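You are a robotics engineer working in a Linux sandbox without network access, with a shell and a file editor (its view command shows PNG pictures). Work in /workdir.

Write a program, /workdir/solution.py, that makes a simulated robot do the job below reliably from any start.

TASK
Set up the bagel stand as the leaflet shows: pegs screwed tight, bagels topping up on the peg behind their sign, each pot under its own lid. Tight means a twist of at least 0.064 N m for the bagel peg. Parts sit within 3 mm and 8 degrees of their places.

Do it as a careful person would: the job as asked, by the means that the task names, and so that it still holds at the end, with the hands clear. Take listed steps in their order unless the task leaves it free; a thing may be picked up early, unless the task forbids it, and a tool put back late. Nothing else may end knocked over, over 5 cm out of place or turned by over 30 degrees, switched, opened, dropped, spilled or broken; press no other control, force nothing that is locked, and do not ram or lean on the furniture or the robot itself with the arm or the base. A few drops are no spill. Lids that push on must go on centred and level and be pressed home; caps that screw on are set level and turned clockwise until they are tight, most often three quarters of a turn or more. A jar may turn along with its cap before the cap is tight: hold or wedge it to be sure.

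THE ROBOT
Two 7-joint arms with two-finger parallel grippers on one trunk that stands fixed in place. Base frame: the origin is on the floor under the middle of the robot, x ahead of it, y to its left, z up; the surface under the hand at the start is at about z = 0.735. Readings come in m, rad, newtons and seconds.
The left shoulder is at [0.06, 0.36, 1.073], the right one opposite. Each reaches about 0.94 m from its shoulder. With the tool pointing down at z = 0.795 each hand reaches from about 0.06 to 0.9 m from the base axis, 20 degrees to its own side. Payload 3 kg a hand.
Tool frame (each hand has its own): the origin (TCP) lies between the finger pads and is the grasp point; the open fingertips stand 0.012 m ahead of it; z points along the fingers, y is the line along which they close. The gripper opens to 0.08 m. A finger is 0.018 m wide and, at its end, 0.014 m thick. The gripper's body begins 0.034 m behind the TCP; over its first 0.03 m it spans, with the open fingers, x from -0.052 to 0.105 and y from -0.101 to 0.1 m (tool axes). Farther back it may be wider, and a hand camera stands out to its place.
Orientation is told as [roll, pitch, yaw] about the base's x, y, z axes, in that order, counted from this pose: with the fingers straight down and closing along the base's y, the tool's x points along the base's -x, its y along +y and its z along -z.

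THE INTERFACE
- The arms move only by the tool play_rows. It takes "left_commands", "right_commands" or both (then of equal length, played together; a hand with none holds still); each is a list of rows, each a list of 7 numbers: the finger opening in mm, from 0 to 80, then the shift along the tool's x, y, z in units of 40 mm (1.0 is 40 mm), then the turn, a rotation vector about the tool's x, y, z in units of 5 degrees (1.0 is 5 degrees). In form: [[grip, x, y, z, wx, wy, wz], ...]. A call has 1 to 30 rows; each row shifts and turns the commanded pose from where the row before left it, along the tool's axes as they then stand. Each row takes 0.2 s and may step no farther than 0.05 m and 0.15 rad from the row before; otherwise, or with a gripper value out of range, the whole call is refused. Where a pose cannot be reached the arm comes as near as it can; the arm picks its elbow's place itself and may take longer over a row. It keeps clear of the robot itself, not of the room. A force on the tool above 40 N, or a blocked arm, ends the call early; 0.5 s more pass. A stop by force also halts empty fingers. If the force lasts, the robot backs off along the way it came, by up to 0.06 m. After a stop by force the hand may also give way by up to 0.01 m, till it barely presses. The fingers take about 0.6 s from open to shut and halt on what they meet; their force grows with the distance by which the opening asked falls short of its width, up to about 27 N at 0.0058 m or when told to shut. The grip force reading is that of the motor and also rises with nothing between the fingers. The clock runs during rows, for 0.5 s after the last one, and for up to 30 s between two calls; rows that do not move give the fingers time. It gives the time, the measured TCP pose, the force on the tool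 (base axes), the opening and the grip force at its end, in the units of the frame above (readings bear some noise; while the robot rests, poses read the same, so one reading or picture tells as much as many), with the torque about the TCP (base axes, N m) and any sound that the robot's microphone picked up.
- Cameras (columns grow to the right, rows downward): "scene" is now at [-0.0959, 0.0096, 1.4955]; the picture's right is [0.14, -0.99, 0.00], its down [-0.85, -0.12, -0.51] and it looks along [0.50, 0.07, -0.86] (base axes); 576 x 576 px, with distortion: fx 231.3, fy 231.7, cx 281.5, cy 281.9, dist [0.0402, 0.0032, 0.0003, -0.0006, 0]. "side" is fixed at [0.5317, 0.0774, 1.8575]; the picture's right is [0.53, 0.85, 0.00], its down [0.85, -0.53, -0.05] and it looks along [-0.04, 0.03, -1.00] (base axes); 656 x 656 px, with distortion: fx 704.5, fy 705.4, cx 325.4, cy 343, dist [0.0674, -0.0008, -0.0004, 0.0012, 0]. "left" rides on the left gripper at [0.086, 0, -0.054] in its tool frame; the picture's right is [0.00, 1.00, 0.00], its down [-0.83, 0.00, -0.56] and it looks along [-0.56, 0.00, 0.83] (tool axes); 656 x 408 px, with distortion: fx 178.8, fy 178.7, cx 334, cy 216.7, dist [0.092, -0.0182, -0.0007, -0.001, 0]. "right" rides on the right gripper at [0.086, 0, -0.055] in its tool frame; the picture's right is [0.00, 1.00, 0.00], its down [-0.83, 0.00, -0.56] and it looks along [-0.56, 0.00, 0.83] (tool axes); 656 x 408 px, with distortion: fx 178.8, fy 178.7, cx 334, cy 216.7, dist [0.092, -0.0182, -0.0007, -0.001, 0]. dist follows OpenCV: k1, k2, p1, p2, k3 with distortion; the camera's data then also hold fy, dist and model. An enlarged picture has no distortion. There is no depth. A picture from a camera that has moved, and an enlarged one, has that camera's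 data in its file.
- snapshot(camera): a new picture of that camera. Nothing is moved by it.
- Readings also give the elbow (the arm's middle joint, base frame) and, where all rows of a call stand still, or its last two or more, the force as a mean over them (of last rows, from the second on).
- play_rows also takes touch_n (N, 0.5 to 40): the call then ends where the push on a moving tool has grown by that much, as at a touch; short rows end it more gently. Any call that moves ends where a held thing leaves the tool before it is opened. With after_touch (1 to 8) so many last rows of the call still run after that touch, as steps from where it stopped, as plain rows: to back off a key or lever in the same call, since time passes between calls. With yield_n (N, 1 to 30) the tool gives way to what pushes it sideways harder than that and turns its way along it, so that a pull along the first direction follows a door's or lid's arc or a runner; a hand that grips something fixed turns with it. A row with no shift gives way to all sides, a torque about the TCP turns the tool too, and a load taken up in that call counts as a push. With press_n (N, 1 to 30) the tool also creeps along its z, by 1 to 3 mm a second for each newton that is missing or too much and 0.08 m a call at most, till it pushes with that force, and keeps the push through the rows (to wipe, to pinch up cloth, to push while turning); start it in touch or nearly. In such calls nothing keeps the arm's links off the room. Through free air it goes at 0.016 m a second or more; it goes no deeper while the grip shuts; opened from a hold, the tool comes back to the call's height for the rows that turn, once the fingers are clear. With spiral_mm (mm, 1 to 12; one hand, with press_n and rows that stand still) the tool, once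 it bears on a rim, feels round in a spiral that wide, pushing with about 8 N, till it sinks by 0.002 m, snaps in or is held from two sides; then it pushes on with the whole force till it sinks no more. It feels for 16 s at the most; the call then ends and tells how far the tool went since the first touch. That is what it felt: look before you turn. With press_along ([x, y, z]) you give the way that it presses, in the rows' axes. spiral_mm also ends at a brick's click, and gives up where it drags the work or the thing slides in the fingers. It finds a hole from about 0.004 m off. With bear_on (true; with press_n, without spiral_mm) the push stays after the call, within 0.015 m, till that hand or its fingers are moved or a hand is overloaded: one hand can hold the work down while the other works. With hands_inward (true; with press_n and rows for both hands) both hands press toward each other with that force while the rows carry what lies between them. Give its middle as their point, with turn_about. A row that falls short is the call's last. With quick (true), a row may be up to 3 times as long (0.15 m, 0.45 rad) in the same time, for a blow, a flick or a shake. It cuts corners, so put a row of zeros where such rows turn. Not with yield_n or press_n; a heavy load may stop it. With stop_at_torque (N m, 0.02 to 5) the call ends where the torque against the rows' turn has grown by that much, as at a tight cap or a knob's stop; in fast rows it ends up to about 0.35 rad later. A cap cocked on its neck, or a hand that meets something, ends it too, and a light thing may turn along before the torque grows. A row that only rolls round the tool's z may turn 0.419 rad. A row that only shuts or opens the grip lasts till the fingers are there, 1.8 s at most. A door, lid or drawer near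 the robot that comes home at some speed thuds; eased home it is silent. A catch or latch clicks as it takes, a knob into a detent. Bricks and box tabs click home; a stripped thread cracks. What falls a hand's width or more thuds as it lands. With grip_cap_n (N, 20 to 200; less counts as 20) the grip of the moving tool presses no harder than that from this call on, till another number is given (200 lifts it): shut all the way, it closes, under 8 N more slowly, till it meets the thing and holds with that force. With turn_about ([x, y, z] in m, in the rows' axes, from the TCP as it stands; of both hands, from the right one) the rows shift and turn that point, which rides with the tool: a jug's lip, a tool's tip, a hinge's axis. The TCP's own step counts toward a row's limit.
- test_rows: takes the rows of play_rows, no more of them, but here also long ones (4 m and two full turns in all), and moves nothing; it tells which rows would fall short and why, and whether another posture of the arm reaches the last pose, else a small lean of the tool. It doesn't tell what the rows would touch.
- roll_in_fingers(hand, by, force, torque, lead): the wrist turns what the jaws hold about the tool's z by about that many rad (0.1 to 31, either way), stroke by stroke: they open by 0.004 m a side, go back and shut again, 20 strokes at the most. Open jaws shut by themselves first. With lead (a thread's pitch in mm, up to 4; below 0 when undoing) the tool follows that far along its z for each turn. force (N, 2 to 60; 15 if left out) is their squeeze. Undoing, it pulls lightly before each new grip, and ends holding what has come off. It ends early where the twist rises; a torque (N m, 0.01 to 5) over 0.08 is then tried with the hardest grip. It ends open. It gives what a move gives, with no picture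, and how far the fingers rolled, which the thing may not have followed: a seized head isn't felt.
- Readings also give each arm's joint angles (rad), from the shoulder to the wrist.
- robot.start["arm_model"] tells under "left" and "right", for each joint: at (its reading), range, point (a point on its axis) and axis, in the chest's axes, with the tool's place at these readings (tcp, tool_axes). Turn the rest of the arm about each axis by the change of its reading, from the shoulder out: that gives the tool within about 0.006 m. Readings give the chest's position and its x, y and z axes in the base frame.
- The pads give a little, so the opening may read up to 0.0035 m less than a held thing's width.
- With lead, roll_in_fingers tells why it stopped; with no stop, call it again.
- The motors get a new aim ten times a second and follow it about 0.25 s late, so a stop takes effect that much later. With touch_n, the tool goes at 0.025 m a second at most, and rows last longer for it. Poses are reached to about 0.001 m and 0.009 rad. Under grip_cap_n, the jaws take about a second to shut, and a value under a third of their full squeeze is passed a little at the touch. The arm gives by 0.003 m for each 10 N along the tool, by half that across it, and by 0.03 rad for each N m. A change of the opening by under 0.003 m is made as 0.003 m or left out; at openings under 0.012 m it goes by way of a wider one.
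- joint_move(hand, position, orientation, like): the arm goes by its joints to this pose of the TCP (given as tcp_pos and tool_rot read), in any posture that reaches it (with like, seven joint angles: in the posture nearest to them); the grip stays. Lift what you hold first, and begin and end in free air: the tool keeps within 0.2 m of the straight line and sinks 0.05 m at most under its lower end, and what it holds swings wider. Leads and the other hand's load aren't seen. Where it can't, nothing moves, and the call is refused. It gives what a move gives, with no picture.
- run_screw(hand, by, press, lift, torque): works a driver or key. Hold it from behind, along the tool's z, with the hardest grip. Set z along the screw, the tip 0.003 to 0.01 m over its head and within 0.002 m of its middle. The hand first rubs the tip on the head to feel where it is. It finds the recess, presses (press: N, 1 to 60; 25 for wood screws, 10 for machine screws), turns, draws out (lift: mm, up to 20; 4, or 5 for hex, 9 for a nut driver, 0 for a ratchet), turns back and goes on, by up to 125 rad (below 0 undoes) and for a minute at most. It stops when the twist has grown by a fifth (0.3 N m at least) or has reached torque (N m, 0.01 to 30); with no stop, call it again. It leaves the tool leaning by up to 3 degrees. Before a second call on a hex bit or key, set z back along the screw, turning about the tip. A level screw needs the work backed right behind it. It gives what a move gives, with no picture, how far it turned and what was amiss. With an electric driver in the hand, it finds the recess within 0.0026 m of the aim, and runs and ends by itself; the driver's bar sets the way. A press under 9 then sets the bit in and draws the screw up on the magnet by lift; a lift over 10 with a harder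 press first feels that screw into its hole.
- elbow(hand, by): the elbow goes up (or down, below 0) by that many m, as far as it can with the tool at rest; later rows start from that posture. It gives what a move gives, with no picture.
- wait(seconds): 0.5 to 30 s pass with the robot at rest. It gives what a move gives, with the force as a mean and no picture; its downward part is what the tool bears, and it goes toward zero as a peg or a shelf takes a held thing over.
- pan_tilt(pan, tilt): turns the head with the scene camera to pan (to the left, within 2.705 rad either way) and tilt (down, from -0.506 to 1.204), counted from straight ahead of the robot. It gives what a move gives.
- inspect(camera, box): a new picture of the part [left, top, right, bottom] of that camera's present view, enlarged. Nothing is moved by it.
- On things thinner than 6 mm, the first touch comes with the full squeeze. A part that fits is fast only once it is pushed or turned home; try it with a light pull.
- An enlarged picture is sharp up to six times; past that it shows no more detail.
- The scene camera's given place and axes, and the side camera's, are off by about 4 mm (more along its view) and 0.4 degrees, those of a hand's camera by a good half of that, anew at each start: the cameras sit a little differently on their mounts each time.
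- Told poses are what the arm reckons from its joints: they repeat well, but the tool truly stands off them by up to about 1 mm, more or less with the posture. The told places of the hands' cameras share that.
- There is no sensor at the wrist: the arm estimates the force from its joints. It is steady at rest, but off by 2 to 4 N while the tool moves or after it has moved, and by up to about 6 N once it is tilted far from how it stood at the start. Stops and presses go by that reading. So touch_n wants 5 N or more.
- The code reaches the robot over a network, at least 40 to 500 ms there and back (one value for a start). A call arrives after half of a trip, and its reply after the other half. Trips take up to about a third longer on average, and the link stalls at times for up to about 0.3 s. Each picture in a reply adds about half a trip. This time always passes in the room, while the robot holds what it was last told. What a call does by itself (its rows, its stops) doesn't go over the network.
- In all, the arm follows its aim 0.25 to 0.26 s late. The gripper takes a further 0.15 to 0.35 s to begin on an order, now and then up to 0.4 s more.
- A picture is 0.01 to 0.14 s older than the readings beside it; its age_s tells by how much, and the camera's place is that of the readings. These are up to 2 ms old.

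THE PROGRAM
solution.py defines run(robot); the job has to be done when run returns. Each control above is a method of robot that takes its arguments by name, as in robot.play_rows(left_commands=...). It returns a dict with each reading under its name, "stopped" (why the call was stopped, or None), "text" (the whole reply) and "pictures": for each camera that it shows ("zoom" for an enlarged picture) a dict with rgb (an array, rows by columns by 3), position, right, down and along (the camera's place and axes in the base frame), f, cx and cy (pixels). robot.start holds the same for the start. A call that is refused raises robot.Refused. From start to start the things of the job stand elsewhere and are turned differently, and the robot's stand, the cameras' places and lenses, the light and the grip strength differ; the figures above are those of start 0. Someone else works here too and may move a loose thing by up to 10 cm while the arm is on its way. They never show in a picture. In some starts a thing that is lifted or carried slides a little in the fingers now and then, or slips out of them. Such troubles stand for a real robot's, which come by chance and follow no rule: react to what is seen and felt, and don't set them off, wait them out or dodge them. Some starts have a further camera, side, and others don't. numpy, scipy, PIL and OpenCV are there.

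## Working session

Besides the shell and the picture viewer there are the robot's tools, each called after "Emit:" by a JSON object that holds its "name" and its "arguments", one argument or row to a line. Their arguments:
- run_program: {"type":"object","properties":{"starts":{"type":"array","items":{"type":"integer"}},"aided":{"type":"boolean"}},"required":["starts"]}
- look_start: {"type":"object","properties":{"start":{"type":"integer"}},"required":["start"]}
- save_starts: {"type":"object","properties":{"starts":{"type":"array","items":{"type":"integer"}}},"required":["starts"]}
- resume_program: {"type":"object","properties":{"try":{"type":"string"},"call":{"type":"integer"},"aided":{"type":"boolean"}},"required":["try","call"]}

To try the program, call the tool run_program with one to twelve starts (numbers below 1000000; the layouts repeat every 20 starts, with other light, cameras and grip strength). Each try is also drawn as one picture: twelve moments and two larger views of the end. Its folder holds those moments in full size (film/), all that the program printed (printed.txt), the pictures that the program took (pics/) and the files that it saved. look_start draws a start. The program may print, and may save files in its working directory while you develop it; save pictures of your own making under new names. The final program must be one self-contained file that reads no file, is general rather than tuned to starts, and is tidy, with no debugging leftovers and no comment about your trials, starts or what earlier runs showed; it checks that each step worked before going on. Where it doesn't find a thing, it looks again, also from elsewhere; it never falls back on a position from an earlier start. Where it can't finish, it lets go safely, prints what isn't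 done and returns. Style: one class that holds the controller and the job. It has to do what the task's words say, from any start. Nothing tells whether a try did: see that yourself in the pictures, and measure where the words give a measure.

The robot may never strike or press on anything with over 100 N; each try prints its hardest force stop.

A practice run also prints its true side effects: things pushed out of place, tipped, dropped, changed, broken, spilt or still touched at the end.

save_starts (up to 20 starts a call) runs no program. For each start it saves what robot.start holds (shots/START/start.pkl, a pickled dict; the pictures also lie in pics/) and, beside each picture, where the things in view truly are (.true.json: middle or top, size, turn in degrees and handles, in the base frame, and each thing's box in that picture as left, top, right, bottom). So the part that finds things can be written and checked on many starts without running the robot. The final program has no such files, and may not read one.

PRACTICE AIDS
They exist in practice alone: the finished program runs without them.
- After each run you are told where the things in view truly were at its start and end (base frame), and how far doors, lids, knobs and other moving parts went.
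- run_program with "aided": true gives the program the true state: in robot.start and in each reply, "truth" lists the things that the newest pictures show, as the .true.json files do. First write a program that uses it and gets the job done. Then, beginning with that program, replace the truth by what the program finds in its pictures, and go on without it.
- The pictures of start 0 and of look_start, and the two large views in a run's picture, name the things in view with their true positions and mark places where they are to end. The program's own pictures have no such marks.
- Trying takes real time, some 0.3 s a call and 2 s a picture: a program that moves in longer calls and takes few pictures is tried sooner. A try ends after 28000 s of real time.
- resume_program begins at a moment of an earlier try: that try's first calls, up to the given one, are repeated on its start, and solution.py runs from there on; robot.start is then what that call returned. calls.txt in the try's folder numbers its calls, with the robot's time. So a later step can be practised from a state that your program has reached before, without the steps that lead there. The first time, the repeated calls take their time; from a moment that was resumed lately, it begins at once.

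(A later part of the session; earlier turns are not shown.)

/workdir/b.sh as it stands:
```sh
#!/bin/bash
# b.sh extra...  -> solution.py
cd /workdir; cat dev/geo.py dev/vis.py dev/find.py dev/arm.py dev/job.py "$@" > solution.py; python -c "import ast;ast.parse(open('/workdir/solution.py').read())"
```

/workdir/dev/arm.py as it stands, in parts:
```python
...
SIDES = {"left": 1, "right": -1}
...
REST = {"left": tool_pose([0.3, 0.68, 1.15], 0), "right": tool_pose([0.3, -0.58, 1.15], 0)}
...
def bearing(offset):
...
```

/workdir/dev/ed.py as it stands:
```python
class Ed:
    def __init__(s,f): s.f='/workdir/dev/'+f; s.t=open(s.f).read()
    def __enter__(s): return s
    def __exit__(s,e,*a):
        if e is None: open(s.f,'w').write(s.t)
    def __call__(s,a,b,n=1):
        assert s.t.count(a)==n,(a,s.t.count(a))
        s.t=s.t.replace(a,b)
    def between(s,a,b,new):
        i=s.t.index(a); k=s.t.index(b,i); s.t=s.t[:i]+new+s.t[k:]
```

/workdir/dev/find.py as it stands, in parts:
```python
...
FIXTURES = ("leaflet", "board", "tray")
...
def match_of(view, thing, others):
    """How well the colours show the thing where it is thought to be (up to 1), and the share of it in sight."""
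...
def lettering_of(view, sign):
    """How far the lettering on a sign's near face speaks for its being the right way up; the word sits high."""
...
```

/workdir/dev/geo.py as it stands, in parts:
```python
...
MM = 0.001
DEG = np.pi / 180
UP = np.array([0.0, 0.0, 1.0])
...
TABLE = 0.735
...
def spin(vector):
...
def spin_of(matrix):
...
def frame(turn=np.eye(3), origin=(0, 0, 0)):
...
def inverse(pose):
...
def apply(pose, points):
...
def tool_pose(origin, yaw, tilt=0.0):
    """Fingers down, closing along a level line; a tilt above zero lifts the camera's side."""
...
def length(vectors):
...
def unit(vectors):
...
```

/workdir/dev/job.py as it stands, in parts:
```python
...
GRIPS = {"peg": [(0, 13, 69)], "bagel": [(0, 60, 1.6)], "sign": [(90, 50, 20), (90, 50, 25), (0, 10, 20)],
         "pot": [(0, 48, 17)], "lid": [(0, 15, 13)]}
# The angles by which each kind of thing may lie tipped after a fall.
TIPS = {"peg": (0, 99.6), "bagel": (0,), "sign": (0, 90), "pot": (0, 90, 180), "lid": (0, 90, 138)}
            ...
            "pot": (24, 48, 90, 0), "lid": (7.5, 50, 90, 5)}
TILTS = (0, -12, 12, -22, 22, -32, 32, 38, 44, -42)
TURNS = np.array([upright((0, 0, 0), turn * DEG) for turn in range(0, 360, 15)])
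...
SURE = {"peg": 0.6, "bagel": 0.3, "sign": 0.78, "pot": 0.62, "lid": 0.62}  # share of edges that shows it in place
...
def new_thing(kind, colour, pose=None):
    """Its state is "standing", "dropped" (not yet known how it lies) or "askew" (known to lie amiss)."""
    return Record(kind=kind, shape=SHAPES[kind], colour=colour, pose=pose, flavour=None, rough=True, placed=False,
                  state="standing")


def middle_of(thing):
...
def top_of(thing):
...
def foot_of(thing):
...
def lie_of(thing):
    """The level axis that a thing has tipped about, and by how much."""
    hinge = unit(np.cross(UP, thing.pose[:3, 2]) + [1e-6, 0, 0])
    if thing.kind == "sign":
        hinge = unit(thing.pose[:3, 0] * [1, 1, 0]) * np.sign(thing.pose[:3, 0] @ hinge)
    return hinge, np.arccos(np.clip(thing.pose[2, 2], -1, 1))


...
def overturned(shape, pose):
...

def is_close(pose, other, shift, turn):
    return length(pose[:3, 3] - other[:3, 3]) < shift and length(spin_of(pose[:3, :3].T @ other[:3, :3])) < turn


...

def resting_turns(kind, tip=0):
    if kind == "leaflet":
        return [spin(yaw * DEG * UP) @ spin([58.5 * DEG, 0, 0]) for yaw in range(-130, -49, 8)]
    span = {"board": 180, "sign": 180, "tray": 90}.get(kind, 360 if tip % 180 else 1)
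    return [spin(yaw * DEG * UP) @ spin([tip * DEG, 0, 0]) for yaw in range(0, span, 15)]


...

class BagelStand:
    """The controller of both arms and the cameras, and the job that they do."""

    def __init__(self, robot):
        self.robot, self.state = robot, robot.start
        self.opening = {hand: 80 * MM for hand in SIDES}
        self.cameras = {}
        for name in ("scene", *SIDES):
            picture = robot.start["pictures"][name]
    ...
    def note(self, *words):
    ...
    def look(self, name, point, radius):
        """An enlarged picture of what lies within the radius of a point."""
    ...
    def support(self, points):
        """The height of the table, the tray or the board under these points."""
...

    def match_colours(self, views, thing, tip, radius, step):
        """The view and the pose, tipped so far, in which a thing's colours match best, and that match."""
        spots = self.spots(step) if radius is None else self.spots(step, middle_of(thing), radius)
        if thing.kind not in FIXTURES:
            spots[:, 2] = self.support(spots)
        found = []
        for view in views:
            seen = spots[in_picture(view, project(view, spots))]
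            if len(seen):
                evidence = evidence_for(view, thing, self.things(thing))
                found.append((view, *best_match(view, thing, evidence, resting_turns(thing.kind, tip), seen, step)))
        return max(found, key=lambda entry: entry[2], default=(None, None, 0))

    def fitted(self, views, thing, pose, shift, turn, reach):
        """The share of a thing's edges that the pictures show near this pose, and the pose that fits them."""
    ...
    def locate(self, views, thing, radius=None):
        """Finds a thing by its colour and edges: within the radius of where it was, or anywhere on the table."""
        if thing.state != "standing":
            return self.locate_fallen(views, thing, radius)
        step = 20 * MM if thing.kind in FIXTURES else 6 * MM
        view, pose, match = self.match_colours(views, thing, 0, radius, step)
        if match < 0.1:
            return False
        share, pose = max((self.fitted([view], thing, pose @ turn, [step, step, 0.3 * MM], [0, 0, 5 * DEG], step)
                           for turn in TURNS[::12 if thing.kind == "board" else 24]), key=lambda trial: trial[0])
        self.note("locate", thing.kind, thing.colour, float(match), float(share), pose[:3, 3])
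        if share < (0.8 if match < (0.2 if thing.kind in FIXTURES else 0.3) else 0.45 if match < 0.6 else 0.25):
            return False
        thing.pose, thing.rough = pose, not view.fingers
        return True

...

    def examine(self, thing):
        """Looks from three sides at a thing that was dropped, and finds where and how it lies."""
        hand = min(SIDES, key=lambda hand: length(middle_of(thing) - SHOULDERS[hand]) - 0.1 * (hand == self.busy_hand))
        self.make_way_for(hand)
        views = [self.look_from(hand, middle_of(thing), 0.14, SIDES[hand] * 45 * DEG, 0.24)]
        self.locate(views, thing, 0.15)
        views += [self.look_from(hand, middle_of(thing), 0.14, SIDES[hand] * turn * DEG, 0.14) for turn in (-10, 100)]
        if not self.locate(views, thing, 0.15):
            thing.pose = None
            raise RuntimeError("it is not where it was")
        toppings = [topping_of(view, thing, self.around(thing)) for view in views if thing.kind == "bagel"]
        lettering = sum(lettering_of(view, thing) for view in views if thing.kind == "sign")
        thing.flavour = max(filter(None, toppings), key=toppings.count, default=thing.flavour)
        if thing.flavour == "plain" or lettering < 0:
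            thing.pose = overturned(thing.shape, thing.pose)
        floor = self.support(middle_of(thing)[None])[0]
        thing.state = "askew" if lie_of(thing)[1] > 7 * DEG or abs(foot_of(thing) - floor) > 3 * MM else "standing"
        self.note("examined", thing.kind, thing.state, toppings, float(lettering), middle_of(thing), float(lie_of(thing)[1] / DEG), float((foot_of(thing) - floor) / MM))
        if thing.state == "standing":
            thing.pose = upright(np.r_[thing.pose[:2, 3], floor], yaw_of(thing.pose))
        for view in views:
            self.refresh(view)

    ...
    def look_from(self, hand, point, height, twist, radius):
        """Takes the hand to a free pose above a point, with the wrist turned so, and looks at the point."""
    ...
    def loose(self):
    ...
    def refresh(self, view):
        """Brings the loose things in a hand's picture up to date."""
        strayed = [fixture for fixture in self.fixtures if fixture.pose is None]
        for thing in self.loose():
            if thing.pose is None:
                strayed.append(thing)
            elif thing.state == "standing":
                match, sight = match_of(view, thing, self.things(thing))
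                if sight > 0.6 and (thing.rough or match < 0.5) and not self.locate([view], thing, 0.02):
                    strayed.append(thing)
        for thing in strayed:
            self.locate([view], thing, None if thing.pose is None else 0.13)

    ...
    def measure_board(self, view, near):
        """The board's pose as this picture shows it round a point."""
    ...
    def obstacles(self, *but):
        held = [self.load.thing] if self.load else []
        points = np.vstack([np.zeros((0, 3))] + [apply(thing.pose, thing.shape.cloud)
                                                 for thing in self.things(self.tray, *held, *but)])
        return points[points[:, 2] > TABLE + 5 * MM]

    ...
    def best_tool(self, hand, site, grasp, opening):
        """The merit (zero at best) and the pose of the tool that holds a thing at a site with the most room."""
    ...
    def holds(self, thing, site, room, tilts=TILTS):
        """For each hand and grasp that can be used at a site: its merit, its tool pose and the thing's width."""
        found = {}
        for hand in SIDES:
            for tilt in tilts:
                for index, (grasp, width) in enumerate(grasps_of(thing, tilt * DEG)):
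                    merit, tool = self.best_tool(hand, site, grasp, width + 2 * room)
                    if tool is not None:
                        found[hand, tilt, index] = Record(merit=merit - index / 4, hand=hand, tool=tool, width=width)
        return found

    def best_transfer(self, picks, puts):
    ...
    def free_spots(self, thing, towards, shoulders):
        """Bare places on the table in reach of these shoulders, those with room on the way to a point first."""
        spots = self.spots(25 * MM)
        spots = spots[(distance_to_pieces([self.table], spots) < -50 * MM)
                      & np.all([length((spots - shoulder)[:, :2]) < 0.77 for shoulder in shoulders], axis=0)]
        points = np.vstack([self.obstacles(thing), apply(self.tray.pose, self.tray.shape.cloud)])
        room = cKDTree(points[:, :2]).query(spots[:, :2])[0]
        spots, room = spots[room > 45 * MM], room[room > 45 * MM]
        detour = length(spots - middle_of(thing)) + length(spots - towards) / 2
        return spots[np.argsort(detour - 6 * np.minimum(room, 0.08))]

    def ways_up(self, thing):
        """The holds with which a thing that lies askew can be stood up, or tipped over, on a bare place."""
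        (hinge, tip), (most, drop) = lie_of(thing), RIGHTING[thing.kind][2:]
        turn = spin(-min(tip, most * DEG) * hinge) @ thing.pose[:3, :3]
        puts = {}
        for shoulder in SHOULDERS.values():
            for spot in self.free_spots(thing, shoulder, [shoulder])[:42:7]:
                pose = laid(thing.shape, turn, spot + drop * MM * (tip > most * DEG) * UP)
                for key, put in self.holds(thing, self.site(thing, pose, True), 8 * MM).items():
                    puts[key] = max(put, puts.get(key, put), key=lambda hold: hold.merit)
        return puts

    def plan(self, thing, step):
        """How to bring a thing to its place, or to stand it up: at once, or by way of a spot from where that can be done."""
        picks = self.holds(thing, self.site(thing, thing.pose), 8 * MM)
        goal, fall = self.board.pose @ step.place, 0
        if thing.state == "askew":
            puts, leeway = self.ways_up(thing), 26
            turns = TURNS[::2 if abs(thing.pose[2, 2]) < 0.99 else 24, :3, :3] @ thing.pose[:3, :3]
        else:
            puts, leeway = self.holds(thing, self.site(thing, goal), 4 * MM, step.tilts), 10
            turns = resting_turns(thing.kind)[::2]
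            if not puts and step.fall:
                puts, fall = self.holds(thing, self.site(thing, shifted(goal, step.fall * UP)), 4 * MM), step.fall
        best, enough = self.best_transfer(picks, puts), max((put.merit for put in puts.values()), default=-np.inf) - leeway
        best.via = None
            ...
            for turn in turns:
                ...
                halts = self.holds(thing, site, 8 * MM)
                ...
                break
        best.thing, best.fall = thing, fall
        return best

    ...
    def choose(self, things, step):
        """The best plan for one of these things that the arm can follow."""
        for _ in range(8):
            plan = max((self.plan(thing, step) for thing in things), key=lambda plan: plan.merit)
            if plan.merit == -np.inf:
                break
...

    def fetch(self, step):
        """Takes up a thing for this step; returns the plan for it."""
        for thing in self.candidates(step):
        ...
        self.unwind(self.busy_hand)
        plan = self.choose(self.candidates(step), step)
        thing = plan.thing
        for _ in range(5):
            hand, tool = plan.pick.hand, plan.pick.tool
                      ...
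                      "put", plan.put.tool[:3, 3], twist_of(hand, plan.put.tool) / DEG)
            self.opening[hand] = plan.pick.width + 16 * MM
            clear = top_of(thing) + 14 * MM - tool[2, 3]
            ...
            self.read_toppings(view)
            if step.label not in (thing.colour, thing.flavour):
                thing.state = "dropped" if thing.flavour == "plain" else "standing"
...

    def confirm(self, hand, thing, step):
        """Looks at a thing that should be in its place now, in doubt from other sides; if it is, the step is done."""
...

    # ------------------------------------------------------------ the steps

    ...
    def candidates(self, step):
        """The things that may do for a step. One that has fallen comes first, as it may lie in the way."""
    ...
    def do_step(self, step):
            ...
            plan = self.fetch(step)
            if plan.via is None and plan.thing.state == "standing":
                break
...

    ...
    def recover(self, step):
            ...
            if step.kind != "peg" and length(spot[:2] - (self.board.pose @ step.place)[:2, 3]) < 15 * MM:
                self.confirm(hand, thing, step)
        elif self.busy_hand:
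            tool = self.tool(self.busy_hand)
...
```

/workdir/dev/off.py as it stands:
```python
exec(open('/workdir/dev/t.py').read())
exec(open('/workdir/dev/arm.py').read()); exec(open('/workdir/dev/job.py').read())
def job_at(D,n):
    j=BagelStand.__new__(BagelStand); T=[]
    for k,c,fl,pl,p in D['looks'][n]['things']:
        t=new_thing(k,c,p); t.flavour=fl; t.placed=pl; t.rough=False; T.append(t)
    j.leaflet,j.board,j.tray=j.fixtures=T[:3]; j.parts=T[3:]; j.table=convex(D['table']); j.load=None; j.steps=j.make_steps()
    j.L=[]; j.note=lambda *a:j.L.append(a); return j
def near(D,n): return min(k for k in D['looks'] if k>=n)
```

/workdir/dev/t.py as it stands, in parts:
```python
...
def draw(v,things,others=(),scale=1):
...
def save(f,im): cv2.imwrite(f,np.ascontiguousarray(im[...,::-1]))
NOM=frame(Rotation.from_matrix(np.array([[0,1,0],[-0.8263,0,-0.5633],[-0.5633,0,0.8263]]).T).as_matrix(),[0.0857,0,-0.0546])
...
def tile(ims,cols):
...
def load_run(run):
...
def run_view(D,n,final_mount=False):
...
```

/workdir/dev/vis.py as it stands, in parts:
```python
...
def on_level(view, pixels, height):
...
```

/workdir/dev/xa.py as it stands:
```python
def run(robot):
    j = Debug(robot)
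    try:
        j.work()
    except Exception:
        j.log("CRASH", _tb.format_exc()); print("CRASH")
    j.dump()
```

View /workdir/v/a.png

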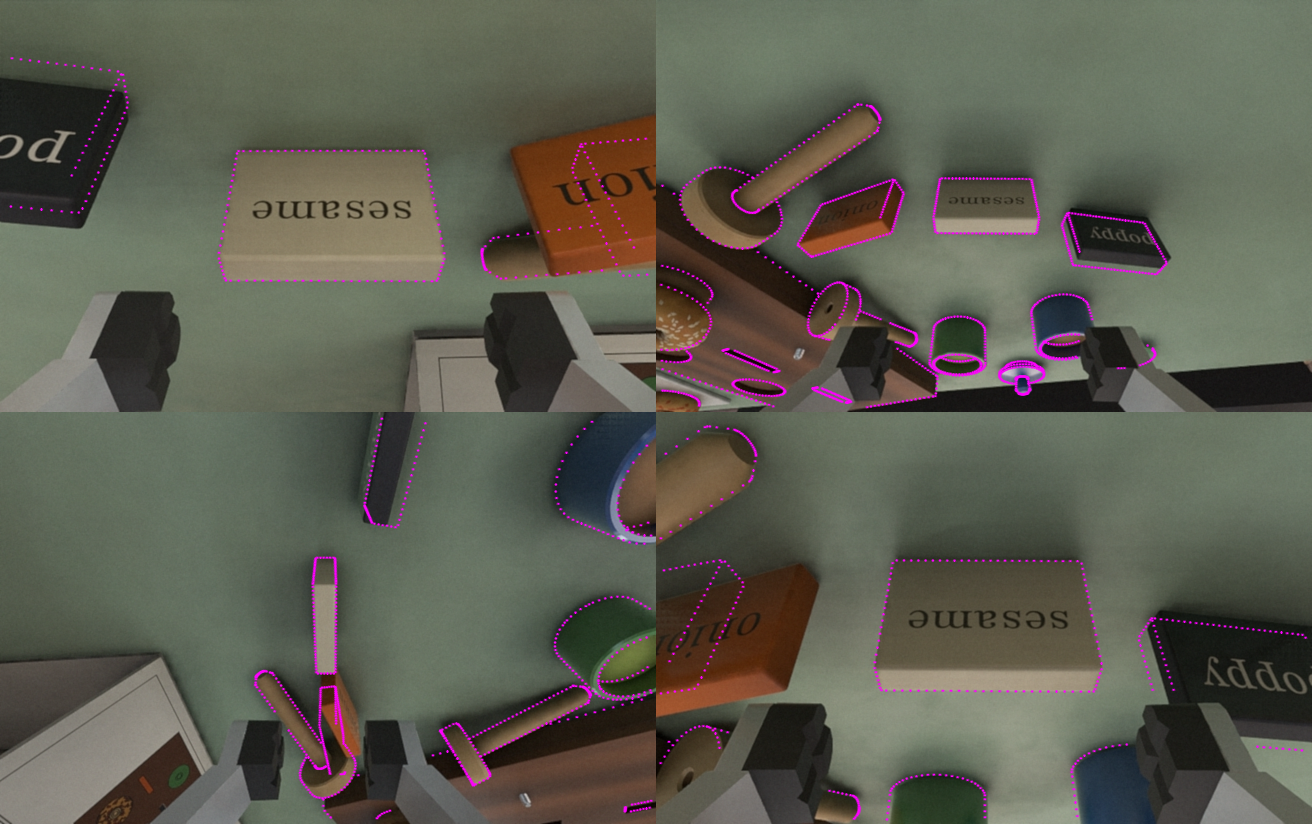

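```bash
cd /workdir/dev; cp job.py job_v7.py; python - <<'E'
from ed import Ed
with Ed('job.py') as rep:
    rep.between('# The angles by which each kind','TILTS = (','''# The ways in which each kind of thing may lie after a fall: its turn about its x and y axes (degrees).
LIES = {"peg": [(0, 0), (99.6, 0)], "bagel": [(0, 0)], "sign": [(0, 0), (90, 0), (0, 90)],
        "pot": [(0, 0), (90, 0), (180, 0)], "lid": [(0, 0), (90, 0), (138, 0)]}
# The ways to hold it then: along which of its axes the fingers close (None for the one it has tipped about),
# how far from its foot, its width there, and the least height of the fingertips (mm).
ASKEW_GRIPS = {"peg": [(None, 60, 13, 2), (None, 82, 13, 2), (None, 35, 13, 2), (2, 6.5, 13, 29)],
               "bagel": [(None, 10, 60, 1.6), (None, 10, 60, 6.5)], "pot": [(None, 24, 48, 2), (2, 17, 34, 27)],
               "sign": [(0, 24, 50, 1.6), (1, 24, 10, 2), (2, 17, 34, 1.6), (0, 30, 50, 27)], "lid": [(None, 7.5, 50, 2)]}
# The most that it is turned back at one go (degrees), and from how high it then tips over by itself (mm).
RIGHTING = {"peg": (102, 0), "bagel": (108, 15), "sign": (93, 0), "pot": (93, 0), "lid": (93, 5)}
''')
    rep('rough=True, placed=False,\n                  state="standing")','seen_from=np.inf, placed=False,\n                  state="standing")')
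    rep('''        hinge = unit(thing.pose[:3, 0] * [1, 1, 0]) * np.sign(thing.pose[:3, 0] @ hinge)
''','''        axis = max(thing.pose[:3, :2].T, key=lambda axis: abs(axis @ hinge))
        hinge = unit(axis * [1, 1, 0]) * np.sign(axis @ hinge)
''')
    rep.between('def resting_turns(','class BagelStand','''def resting_turns(kind, lie=(0, 0)):
    if kind == "leaflet":
        return [spin(yaw * DEG * UP) @ spin([58.5 * DEG, 0, 0]) for yaw in range(-130, -49, 8)]
    span = {"board": 180, "sign": 180, "tray": 90}.get(kind, 360 if lie[0] % 180 else 1)
    return [spin(yaw * DEG * UP) @ spin(np.r_[lie, 0] * DEG) for yaw in range(0, span, 15)]


def grasps_of(thing, tilt):
    """The tool's poses in a thing's own frame, with the thing's width between the fingers."""
    rise, back = 9 * np.cos(tilt) + 7 * abs(np.sin(tilt)), frame(origin=-3 * MM * UP)
    if thing.state != "askew":
        return {(rank, turn): (tool_pose((tips + rise) * MM * UP, turn * DEG, tilt) @ back, width * MM)
                for rank, (turn, width, tips) in enumerate(GRIPS[thing.kind])}
    grasps = {}
    for rank, (axis, height, width, tips) in enumerate(ASKEW_GRIPS[thing.kind]):
        across = lie_of(thing)[0] if axis is None else thing.pose[:3, axis]
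        point = apply(thing.pose, height * MM * UP)
        point[2] = max(point[2], foot_of(thing) + (tips + rise) * MM)
        if abs(across[2]) < 0.4 and foot_of(thing) + (tips + 5) * MM < top_of(thing):
            for turn in (90, -90):
                tool = tool_pose(point, bearing(across) + turn * DEG, tilt) @ back
                grasps[rank, turn] = (inverse(thing.pose) @ tool, width * MM)
    return grasps


''')
    rep('''    def match_colours(self, views, thing, tip, radius, step):
        """The view and the pose, tipped so far, in which a thing's colours match best, and that match."""''','''    def match_colours(self, views, thing, radius, step, lie=(0, 0), rise=0):
        """The view and the pose, lying so and so high, in which a thing's colours match best, and that match."""''')
    rep('spots[:, 2] = self.support(spots)\n','spots[:, 2] = self.support(spots) + rise\n')
    rep('resting_turns(thing.kind, tip), seen','resting_turns(thing.kind, lie), seen')
    rep.between('        view, pose, match = self.match_colours(views, thing, 0','    def examine(','''        view, pose, match = self.match_colours(views, thing, radius, step)
        if match < 0.1:
            return False
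        doubts = ([step, step, 0.3 * MM], [0, 0, 5 * DEG], step)
        fits = [self.fitted([view], thing, pose @ turn, *doubts) for turn in TURNS[::12 if thing.kind == "board" else 24]]
        if radius is not None:
            fits += [fit for fit in [self.fitted([view], thing, thing.pose, *doubts)] if fit[0] > 0.7]
        share, pose = max(fits, key=lambda fit: fit[0])
        self.note("locate", thing.kind, thing.colour, float(match), float(share), pose[:3, 3], float(fits[0][0]))
        if share < (0.8 if match < (0.2 if thing.kind in FIXTURES else 0.3) else 0.45 if match < 0.6 else 0.25):
            return False
        thing.pose, thing.seen_from = pose, length(view.pose[:3, 3] - pose[:3, 3])
        return True

    def locate_fallen(self, views, thing, radius):
        """Fits a thing in all the ways that it may have come to rest: squarely, or leaning or lying on something."""
        starts = [(self.match_colours([view], thing, radius, 6 * MM, lie, rise)[1], rise)
                  for view in views for lie in LIES[thing.kind] for rise in (0, 27 * MM)[:len(views)]]
        starts = [start for start in starts if start[0] is not None]
        if thing.kind == "pot":
            starts += [(overturned(thing.shape, pose), rise) for pose, rise in starts if pose[2, 2] < 0.5]
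        best = (0.8, None)
        for start, rise in starts:
            for freedom in (1,) if rise else (0, 1):
                pose = start
                for doubt, reach in ((1, 12 * MM), (0.5, 4 * MM)):
                    doubts = doubt * np.array([8 * MM, 8 * MM, 8 * MM * freedom]), doubt * 15 * DEG * np.r_[freedom, freedom, 1]
                    share, pose = self.fitted(views, thing, pose, *doubts, reach)
                trial = new_thing(thing.kind, thing.colour, pose)
                matches, sights = np.array([match_of(view, trial, self.things(thing)) for view in views]).T
                merit = share + matches @ sights / (sights.sum() + 0.1) - 0.08 * freedom
                self.note("fallen", thing.kind, len(views), float(merit), float(share), freedom, rise, middle_of(trial), pose[:3, 2])
                if merit > best[0] and foot_of(trial) > TABLE - 4 * MM:
                    best = (merit, pose)
        if best[1] is not None:
            thing.pose = best[1]
        return best[1] is not None

''')
    rep('''                if sight > 0.6 and (thing.rough or match < 0.5) and not''','''                nearer = length(view.pose[:3, 3] - thing.pose[:3, 3]) < 0.75 * thing.seen_from
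                if sight > 0.6 and (nearer or match < 0.5) and not''')
    rep('for thing in self.things(self.tray, *held, *but)])','for thing in self.things(*held, *but)])')
    rep('''        points = np.vstack([self.obstacles(thing), apply(self.tray.pose, self.tray.shape.cloud)])
        room = cKDTree(points[:, :2]).query''','''        room = cKDTree(self.obstacles(thing)[:, :2]).query''')
    rep('''                for index, (grasp, width) in enumerate(grasps_of(thing, tilt * DEG)):
                    merit, tool = self.best_tool(hand, site, grasp, width + 2 * room)
                    if tool is not None:
                        found[hand, tilt, index] = Record(merit=merit - index / 4, hand=hand, tool=tool, width=width)
        return found
''','''                for (rank, turn), (grasp, width) in grasps_of(thing, tilt * DEG).items():
                    merit, tool = self.best_tool(hand, site, grasp, width + 2 * room)
                    if tool is not None:
                        found[hand, tilt, rank, turn] = Record(merit=merit - rank / 4, hand=hand, tool=tool, width=width,
                                                               opening=width + 2 * room)
        return found

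    def picks(self, thing):
        """The holds on a thing where it is: with the fingers well apart, or else just clear of it."""
        site = self.site(thing, thing.pose)
        return self.holds(thing, site, 8 * MM) or self.holds(thing, site, 3.5 * MM)

    def in_the_way(self, things):
        """The loose neighbours of these things, if they leave the fingers no room round any of them."""
        if any(self.picks(thing) for thing in things):
            return []
        return [other for other in self.loose() if other.pose is not None and other.state == "standing"
                and 0 < min((length(middle_of(other) - middle_of(thing)) for thing in things), default=0) < 0.08]
''')
    rep('''    def ways_up(self, thing):
        """The holds with which a thing that lies askew can be stood up, or tipped over, on a bare place."""
        (hinge, tip), (most, drop) = lie_of(thing), RIGHTING[thing.kind][2:]''','''    def ways_aside(self, thing):
        """The holds with which a thing can be stood on a bare place, or at least be turned that way."""
        (hinge, tip), (most, drop) = lie_of(thing), RIGHTING[thing.kind]''')
    rep('''        """How to bring a thing to its place, or to stand it up: at once, or by way of a spot from where that can be done."""
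        picks = self.holds(thing, self.site(thing, thing.pose), 8 * MM)
        goal, fall = self.board.pose @ step.place, 0
        if thing.state == "askew":
            puts, leeway = self.ways_up(thing), 26
''','''        """How to bring a thing to its place, or (askew, or with no step) to stand it aside: at once, or by way of
        a spot from where that can be done."""
        picks, aside = self.picks(thing), step is None or thing.state == "askew"
        goal, fall = thing.pose if aside else self.board.pose @ step.place, 0
        if aside:
            puts, leeway = self.ways_aside(thing) if picks else {}, 26
''')
    rep('''        best.thing, best.fall = thing, fall
''','''        best.thing, best.fall, best.final = thing, fall, best.via is None and not aside
''')
    rep('''        plan = self.choose(self.candidates(step), step)
        thing = plan.thing
''','''        things = self.candidates(step)
        if neighbours := self.in_the_way(things):
            things, step = neighbours, None
        plan = self.choose(things, step)
        thing = plan.thing
''')
    rep('''"""Takes up a thing for this step; returns the plan for it."""''','''"""Takes up a thing for this step, or one that is in its way; returns the plan for it."""''')
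    rep('self.opening[hand] = plan.pick.width + 16 * MM','self.opening[hand] = plan.pick.opening',2)
    rep('            if step.label not in (thing.colour','            if step and step.label not in (thing.colour')
    rep('if plan.via is None and plan.thing.state == "standing":','if plan.final:')
    rep('''            plan = max((self.plan(thing, step) for thing in things), key=lambda plan: plan.merit)
            if plan.merit == -np.inf:''','''            plan = max((self.plan(thing, step) for thing in things), key=lambda plan: plan.merit, default=None)
            if plan is None or plan.merit == -np.inf:''')
    rep.between('    def confirm(','    # ------------------------------------------------------------ the steps','''    def sits(self, views, thing, step):
        """Whether these pictures, each set right by the board in it, show a thing in its place."""
        boards = [self.measure_board(view, middle_of(thing)) for view in views]
        for view, board in zip(views, boards):
            view.pose, view.tool = (self.board.pose @ inverse(board) @ pose for pose in (view.pose, view.tool))
        share, pose = self.fitted(views, thing, thing.pose, [2 * MM, 2 * MM, 3 * MM], [2 * DEG] * 3, 6 * MM)
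        offset = inverse(thing.pose) @ pose
        self.note("placed", step.name, float(share), len(views), 0, offset[:3, 3] / MM, spin_of(offset[:3, :3]) / DEG)
        shift, turn = (4 * MM, 3 * DEG) if thing.kind == "sign" else (5.5 * MM, 6 * DEG)
        return share > SURE[thing.kind] - 0.05 * (len(views) - 1) and is_close(pose, thing.pose, shift, turn)

    def confirm(self, hand, thing, step, in_doubt=False):
        """Looks at a thing that should be in its place now, in doubt from three sides; if it is, the step is done."""
        thing.placed, thing.state, thing.pose, step.thing = True, "standing", self.board.pose @ step.place, thing
        views = [self.look(hand, middle_of(thing), 0.12)]
        if not in_doubt and self.sits(views, thing, step):
            return
        views += [self.look_from(hand, middle_of(thing), 0.1, SIDES[hand] * turn * DEG, 0.13) for turn in (100, -10)]
        if self.sits(views, thing, step):
            return
        if thing.kind != "peg":
            thing.placed, thing.state, step.thing = False, "dropped", None
        raise RuntimeError("it does not sit in its place")

''')
    rep('                self.confirm(hand, thing, step)\n','                self.confirm(hand, thing, step, in_doubt=True)\n')
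E
grep -n "rough" job.py *.py | grep -v "^job_v\|^solution\|through" | head; cd ..; sed -i 's/t.rough=False; //' dev/off.py
cat > dev/t30.py <<'E'
# offline examine + plan: t30.py "[(run, n_examined, kind, colour),...]"
exec(open('/workdir/dev/off.py').read())
import warnings; warnings.simplefilter('ignore'); np.set_printoptions(precision=3)
ims=[]
for r,n,kind,colour in eval(sys.argv[1]):
    D=load_run('runs/'+r); ns=[k for k in sorted(D['looks']) if k<=n][-3:]; views=[run_view(D,k) for k in ns]; j=job_at(D,ns[-1])
    c=on_level(views[-1],np.array(views[-1].image.shape[1::-1])/2,TABLE+0.015)
    th=min((t for t in j.parts if t.kind==kind and t.colour==colour and t.pose is not None and not t.placed),key=lambda t:length(middle_of(t)-c)); th.state='dropped'
    t0=time.time(); ok=j.locate(views,th,0.15); L=sorted(j.L,key=lambda a:-a[3])
    let=sum(lettering_of(v,th) for v in views) if kind=='sign' else 0
    if let<0: th.pose=overturned(th.shape,th.pose)
    print(r,n,kind,ok,'%.0fs'%(time.time()-t0),'tip %.0f'%(lie_of(th)[1]/DEG),'foot %.1f'%((foot_of(th)-TABLE)/MM),'let %.1f'%let,[(round(float(a[3]),2),a[5]) for a in L[:4]],end=' ')
    th.state='askew'; j.shunned=[]; j.busy_hand='left'; j.cameras={h:Record(mount=NOM) for h in SIDES}; j.tool=lambda h:REST[h]
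    t0=time.time(); p=j.plan(th,None); print('plan %.1f'%p.merit,'via' if p.via is not None else '',[t.kind for t in j.in_the_way([th])],'%.0fs'%(time.time()-t0))
    ims+=[draw(views[-1],[th],j.things(th,j.tray))]
M=tile(ims,4); save('v/a.png',cv2.resize(M,None,fx=0.6,fy=0.6,interpolation=cv2.INTER_AREA))
E
python dev/t30.py "[('027_start100',52,'peg','beech'),('027_start100',206,'peg','beech'),('027_start100',711,'sign','poppy'),('027_start105',576,'sign','sesame'),('027_start108',710,'pot','blue'),('027_start109',399,'sign','sesame'),('027_start103',698,'sign','onion'),('027_start101',572,'sign','sesame'),('027_start101',1034,'pot','blue'),('027_start105',822,'lid','blue'),('027_start101',327,'bagel','dough'),('027_start109',312,'bagel','dough')]"
```

```text
job.py:948:            raise RuntimeError("it cannot be brought nearer")
job.py:948:            raise RuntimeError("it cannot be brought nearer")
off.py:6:        t=new_thing(k,c,p); t.flavour=fl; t.placed=pl; t.rough=False; T.append(t)
027_start100 52 peg True 5s tip 100 foot -0.0 let 0.0 [(1.35, 0), (1.34, 0), (1.34, 0), (1.3, 1)] plan -33.1 via [] 12s
027_start100 206 peg True 6s tip 100 foot -0.0 let 0.0 [(1.48, 0), (1.48, 0), (1.48, 0), (1.43, 1)] plan -34.2 via [] 14s
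027_start100 711 sign True 7s tip 180 foot 0.0 let -13.2 [(1.36, 0), (1.36, 0), (1.36, 0), (1.34, 1)] plan -30.5  [] 4s
027_start105 576 sign True 4s tip 21 foot 0.4 let 7.4 [(1.59, 1), (1.59, 1), (1.01, 0), (1.01, 0)] plan -12.3  [] 9s
027_start108 710 pot True 11s tip 90 foot 0.0 let 0.0 [(1.46, 0), (1.46, 0), (1.46, 0), (1.4, 1)] plan -28.1 via [] 5s
027_start109 399 sign True 7s tip 90 foot -0.0 let 5.3 [(1.76, 0), (1.76, 0), (1.66, 1), (1.66, 1)] plan -34.4 via [] 6s
027_start103 698 sign True 6s tip 90 foot 0.0 let -3.0 [(1.46, 0), (1.46, 1), (1.46, 1), (1.46, 1)] plan -29.9 via [] 5s
027_start101 572 sign True 4s tip 90 foot 27.5 let -0.7 [(1.18, 1), (1.07, 1), (1.06, 1), (0.62, 0)] plan -26.7  [] 3s
027_start101 1034 pot False 3s tip 0 foot 33.6 let 0.0 [(0.46, 1), (0.25, 1), (0.23, 1), (0.23, 1)] plan -0.0  [] 3s
027_start105 822 lid True 7s tip 12 foot 47.1 let 0.0 [(1.59, 1), (1.58, 1), (0.61, 1), (0.6, 1)] plan -1.0  [] 4s
027_start101 327 bagel True 1s tip 8 foot 2.3 let 0.0 [(1.38, 1), (1.38, 1), (1.38, 1), (1.38, 1)] plan -7.4  [] 11s
027_start109 312 bagel True 1s tip 9 foot 22.5 let 0.0 [(1.37, 1), (1.37, 1), (1.37, 1), (1.36, 1)] plan -0.5  [] 10s
```

View /workdir/v/a.png

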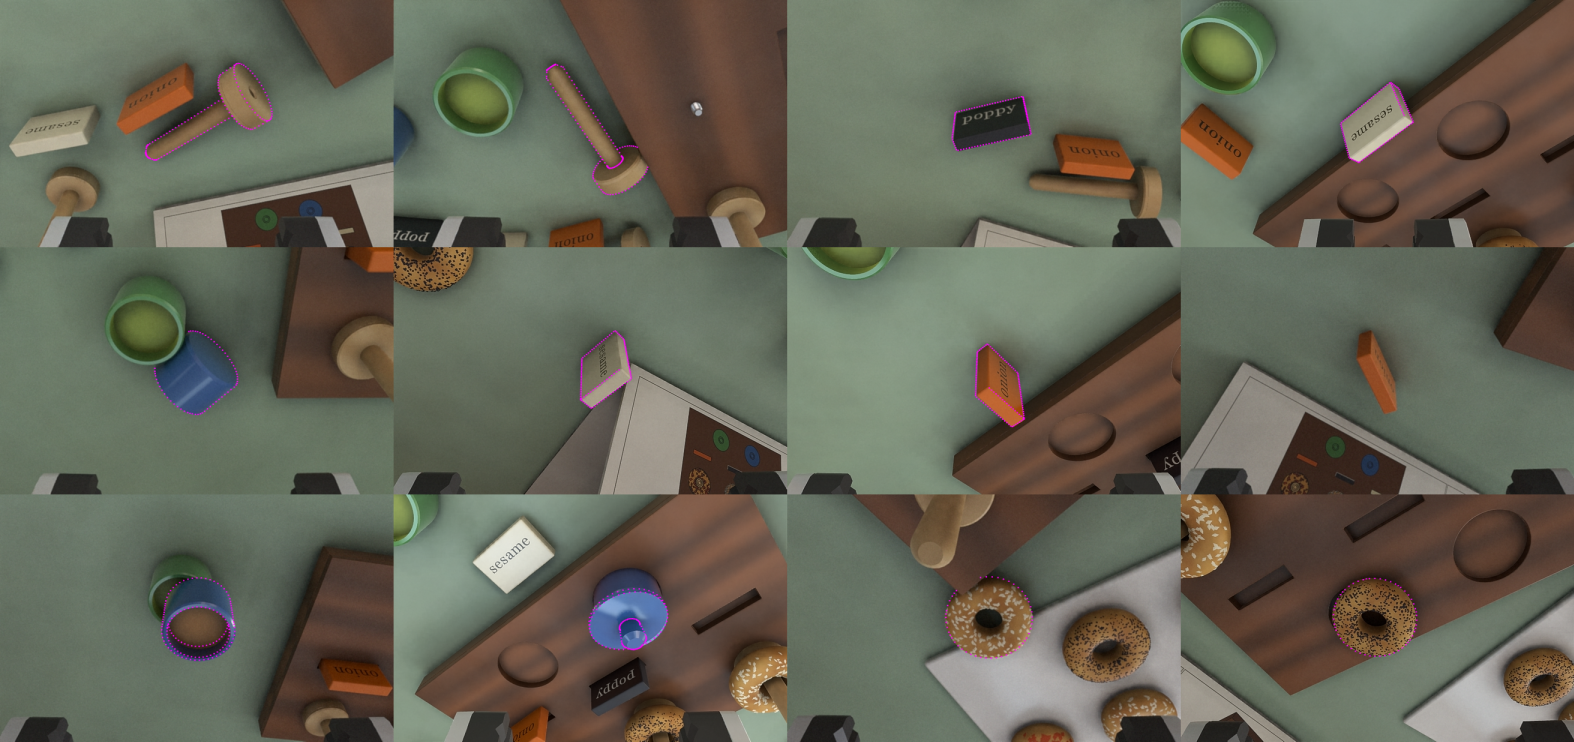

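```bash
cd /workdir/dev; python - <<'E'
from ed import Ed
with Ed('job.py') as rep:
    rep('if merit > best[0] and foot_of(trial) > TABLE - 4 * MM:','if merit > best[0] and sights.mean() > 0.4 and foot_of(trial) > TABLE - 4 * MM:')
E
cd ..; python dev/t30.py "[('027_start101',572,'sign','sesame'),('027_start108',710,'pot','blue'),('027_start105',822,'lid','blue'),('027_start101',327,'bagel','dough')]"; ./b.sh dev/dbg.py dev/xa.py; cat dev/t8.py | head -30; (timeout 500 python dev/t8.py 100 101 2>&1 | tail -8 | cut -c1-200)
```

```text
027_start101 572 sign False 5s tip 4 foot 1.7 let 11.4 [(1.18, 1), (1.07, 1), (1.06, 1), (0.62, 0)] plan -7.7  [] 11s
027_start108 710 pot True 11s tip 90 foot 0.0 let 0.0 [(1.46, 0), (1.46, 0), (1.46, 0), (1.4, 1)] plan -28.1 via [] 6s
027_start105 822 lid False 7s tip 12 foot 22.8 let 0.0 [(1.59, 1), (1.58, 1), (0.61, 1), (0.6, 1)] plan -5.2  [] 5s
027_start101 327 bagel True 1s tip 8 foot 2.3 let 0.0 [(1.38, 1), (1.38, 1), (1.38, 1), (1.38, 1)] plan -7.4  [] 10s
import os,sys; os.chdir('/tmp')
exec(open('/workdir/dev/fake.py').read())
Debug.calibrate=lambda s,h:None
for n in range(int(sys.argv[1]),int(sys.argv[2])):
    j=Debug(Fake(n)); j.survey(); t=time.time(); line=f'{n} '
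    for st in j.steps:
        for k in range(3):
            c=j.candidates(st)
            if not c: line+='none '; break
            p=max((j.plan(th,st) for th in c),key=lambda p:p.merit)
            if p.merit==-np.inf: line+=f'FAIL({st.name}) '; break
            j.busy_hand=p.pick.hand
            line+=f"{st.kind[0]}{p.pick.hand[0].upper()}{-p.merit:.0f}"+(f"/{np.arcsin(-p.pick.tool[2,0])/DEG:.0f}" if p.pick.tool[2,2]>-0.999 else '')+('>' if p.via is not None else ' ')
            if p.via is None: p.thing.pose=j.board.pose@st.place; p.thing.placed=True; break
            p.thing.pose=p.via
    print(line,round(time.time()-t),flush=True)
100 pL1 pR1 pR0 bL12/-38 bL16/-38 bL11/-38 bL11/-38 bL14/-38 bL11/-38 bL1 bL0 bL0 sL8>sL3/12 sL4/12 sL9/12 pL0 pL2/-12 lL0 lL0  10
```

```bash
cd /workdir/dev; python - <<'E'
from ed import Ed
with Ed('job.py') as rep:
    rep('[match_of(view, trial, self.things(thing)) for view in views]','[match_of(view, trial, in_front(view, trial, self.things(thing))) for view in views]')
    rep('''def is_close(pose''','''def in_front(view, thing, others):
    """Those others that may hide a thing from the camera."""
    far = length(middle_of(thing) - view.pose[:3, 3]) + 8 * MM
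    return [other for other in others if other.kind in FIXTURES or length(middle_of(other) - view.pose[:3, 3]) < far]


def is_close(pose''')
E
cd ..; python dev/t30.py "[('027_start101',572,'sign','sesame'),('027_start101',1034,'pot','blue'),('027_start105',822,'lid','blue')]"; ./b.sh dev/dbg.py dev/xa.py; cp dev/job.py dev/job_v8.py
```

```text
027_start101 572 sign False 4s tip 4 foot 1.7 let 11.4 [(1.2, 1), (0.71, 1), (0.64, 1), (0.5, 0)] plan -7.7  [] 11s
027_start101 1034 pot False 3s tip 0 foot 33.6 let 0.0 [(0.67, 1), (0.54, 1), (0.46, 1), (0.41, 1)] plan -0.0  [] 3s
027_start105 822 lid True 7s tip 12 foot 47.1 let 0.0 [(1.72, 1), (1.72, 1), (1.06, 1), (1.01, 1)] plan -1.0  [] 4s
```

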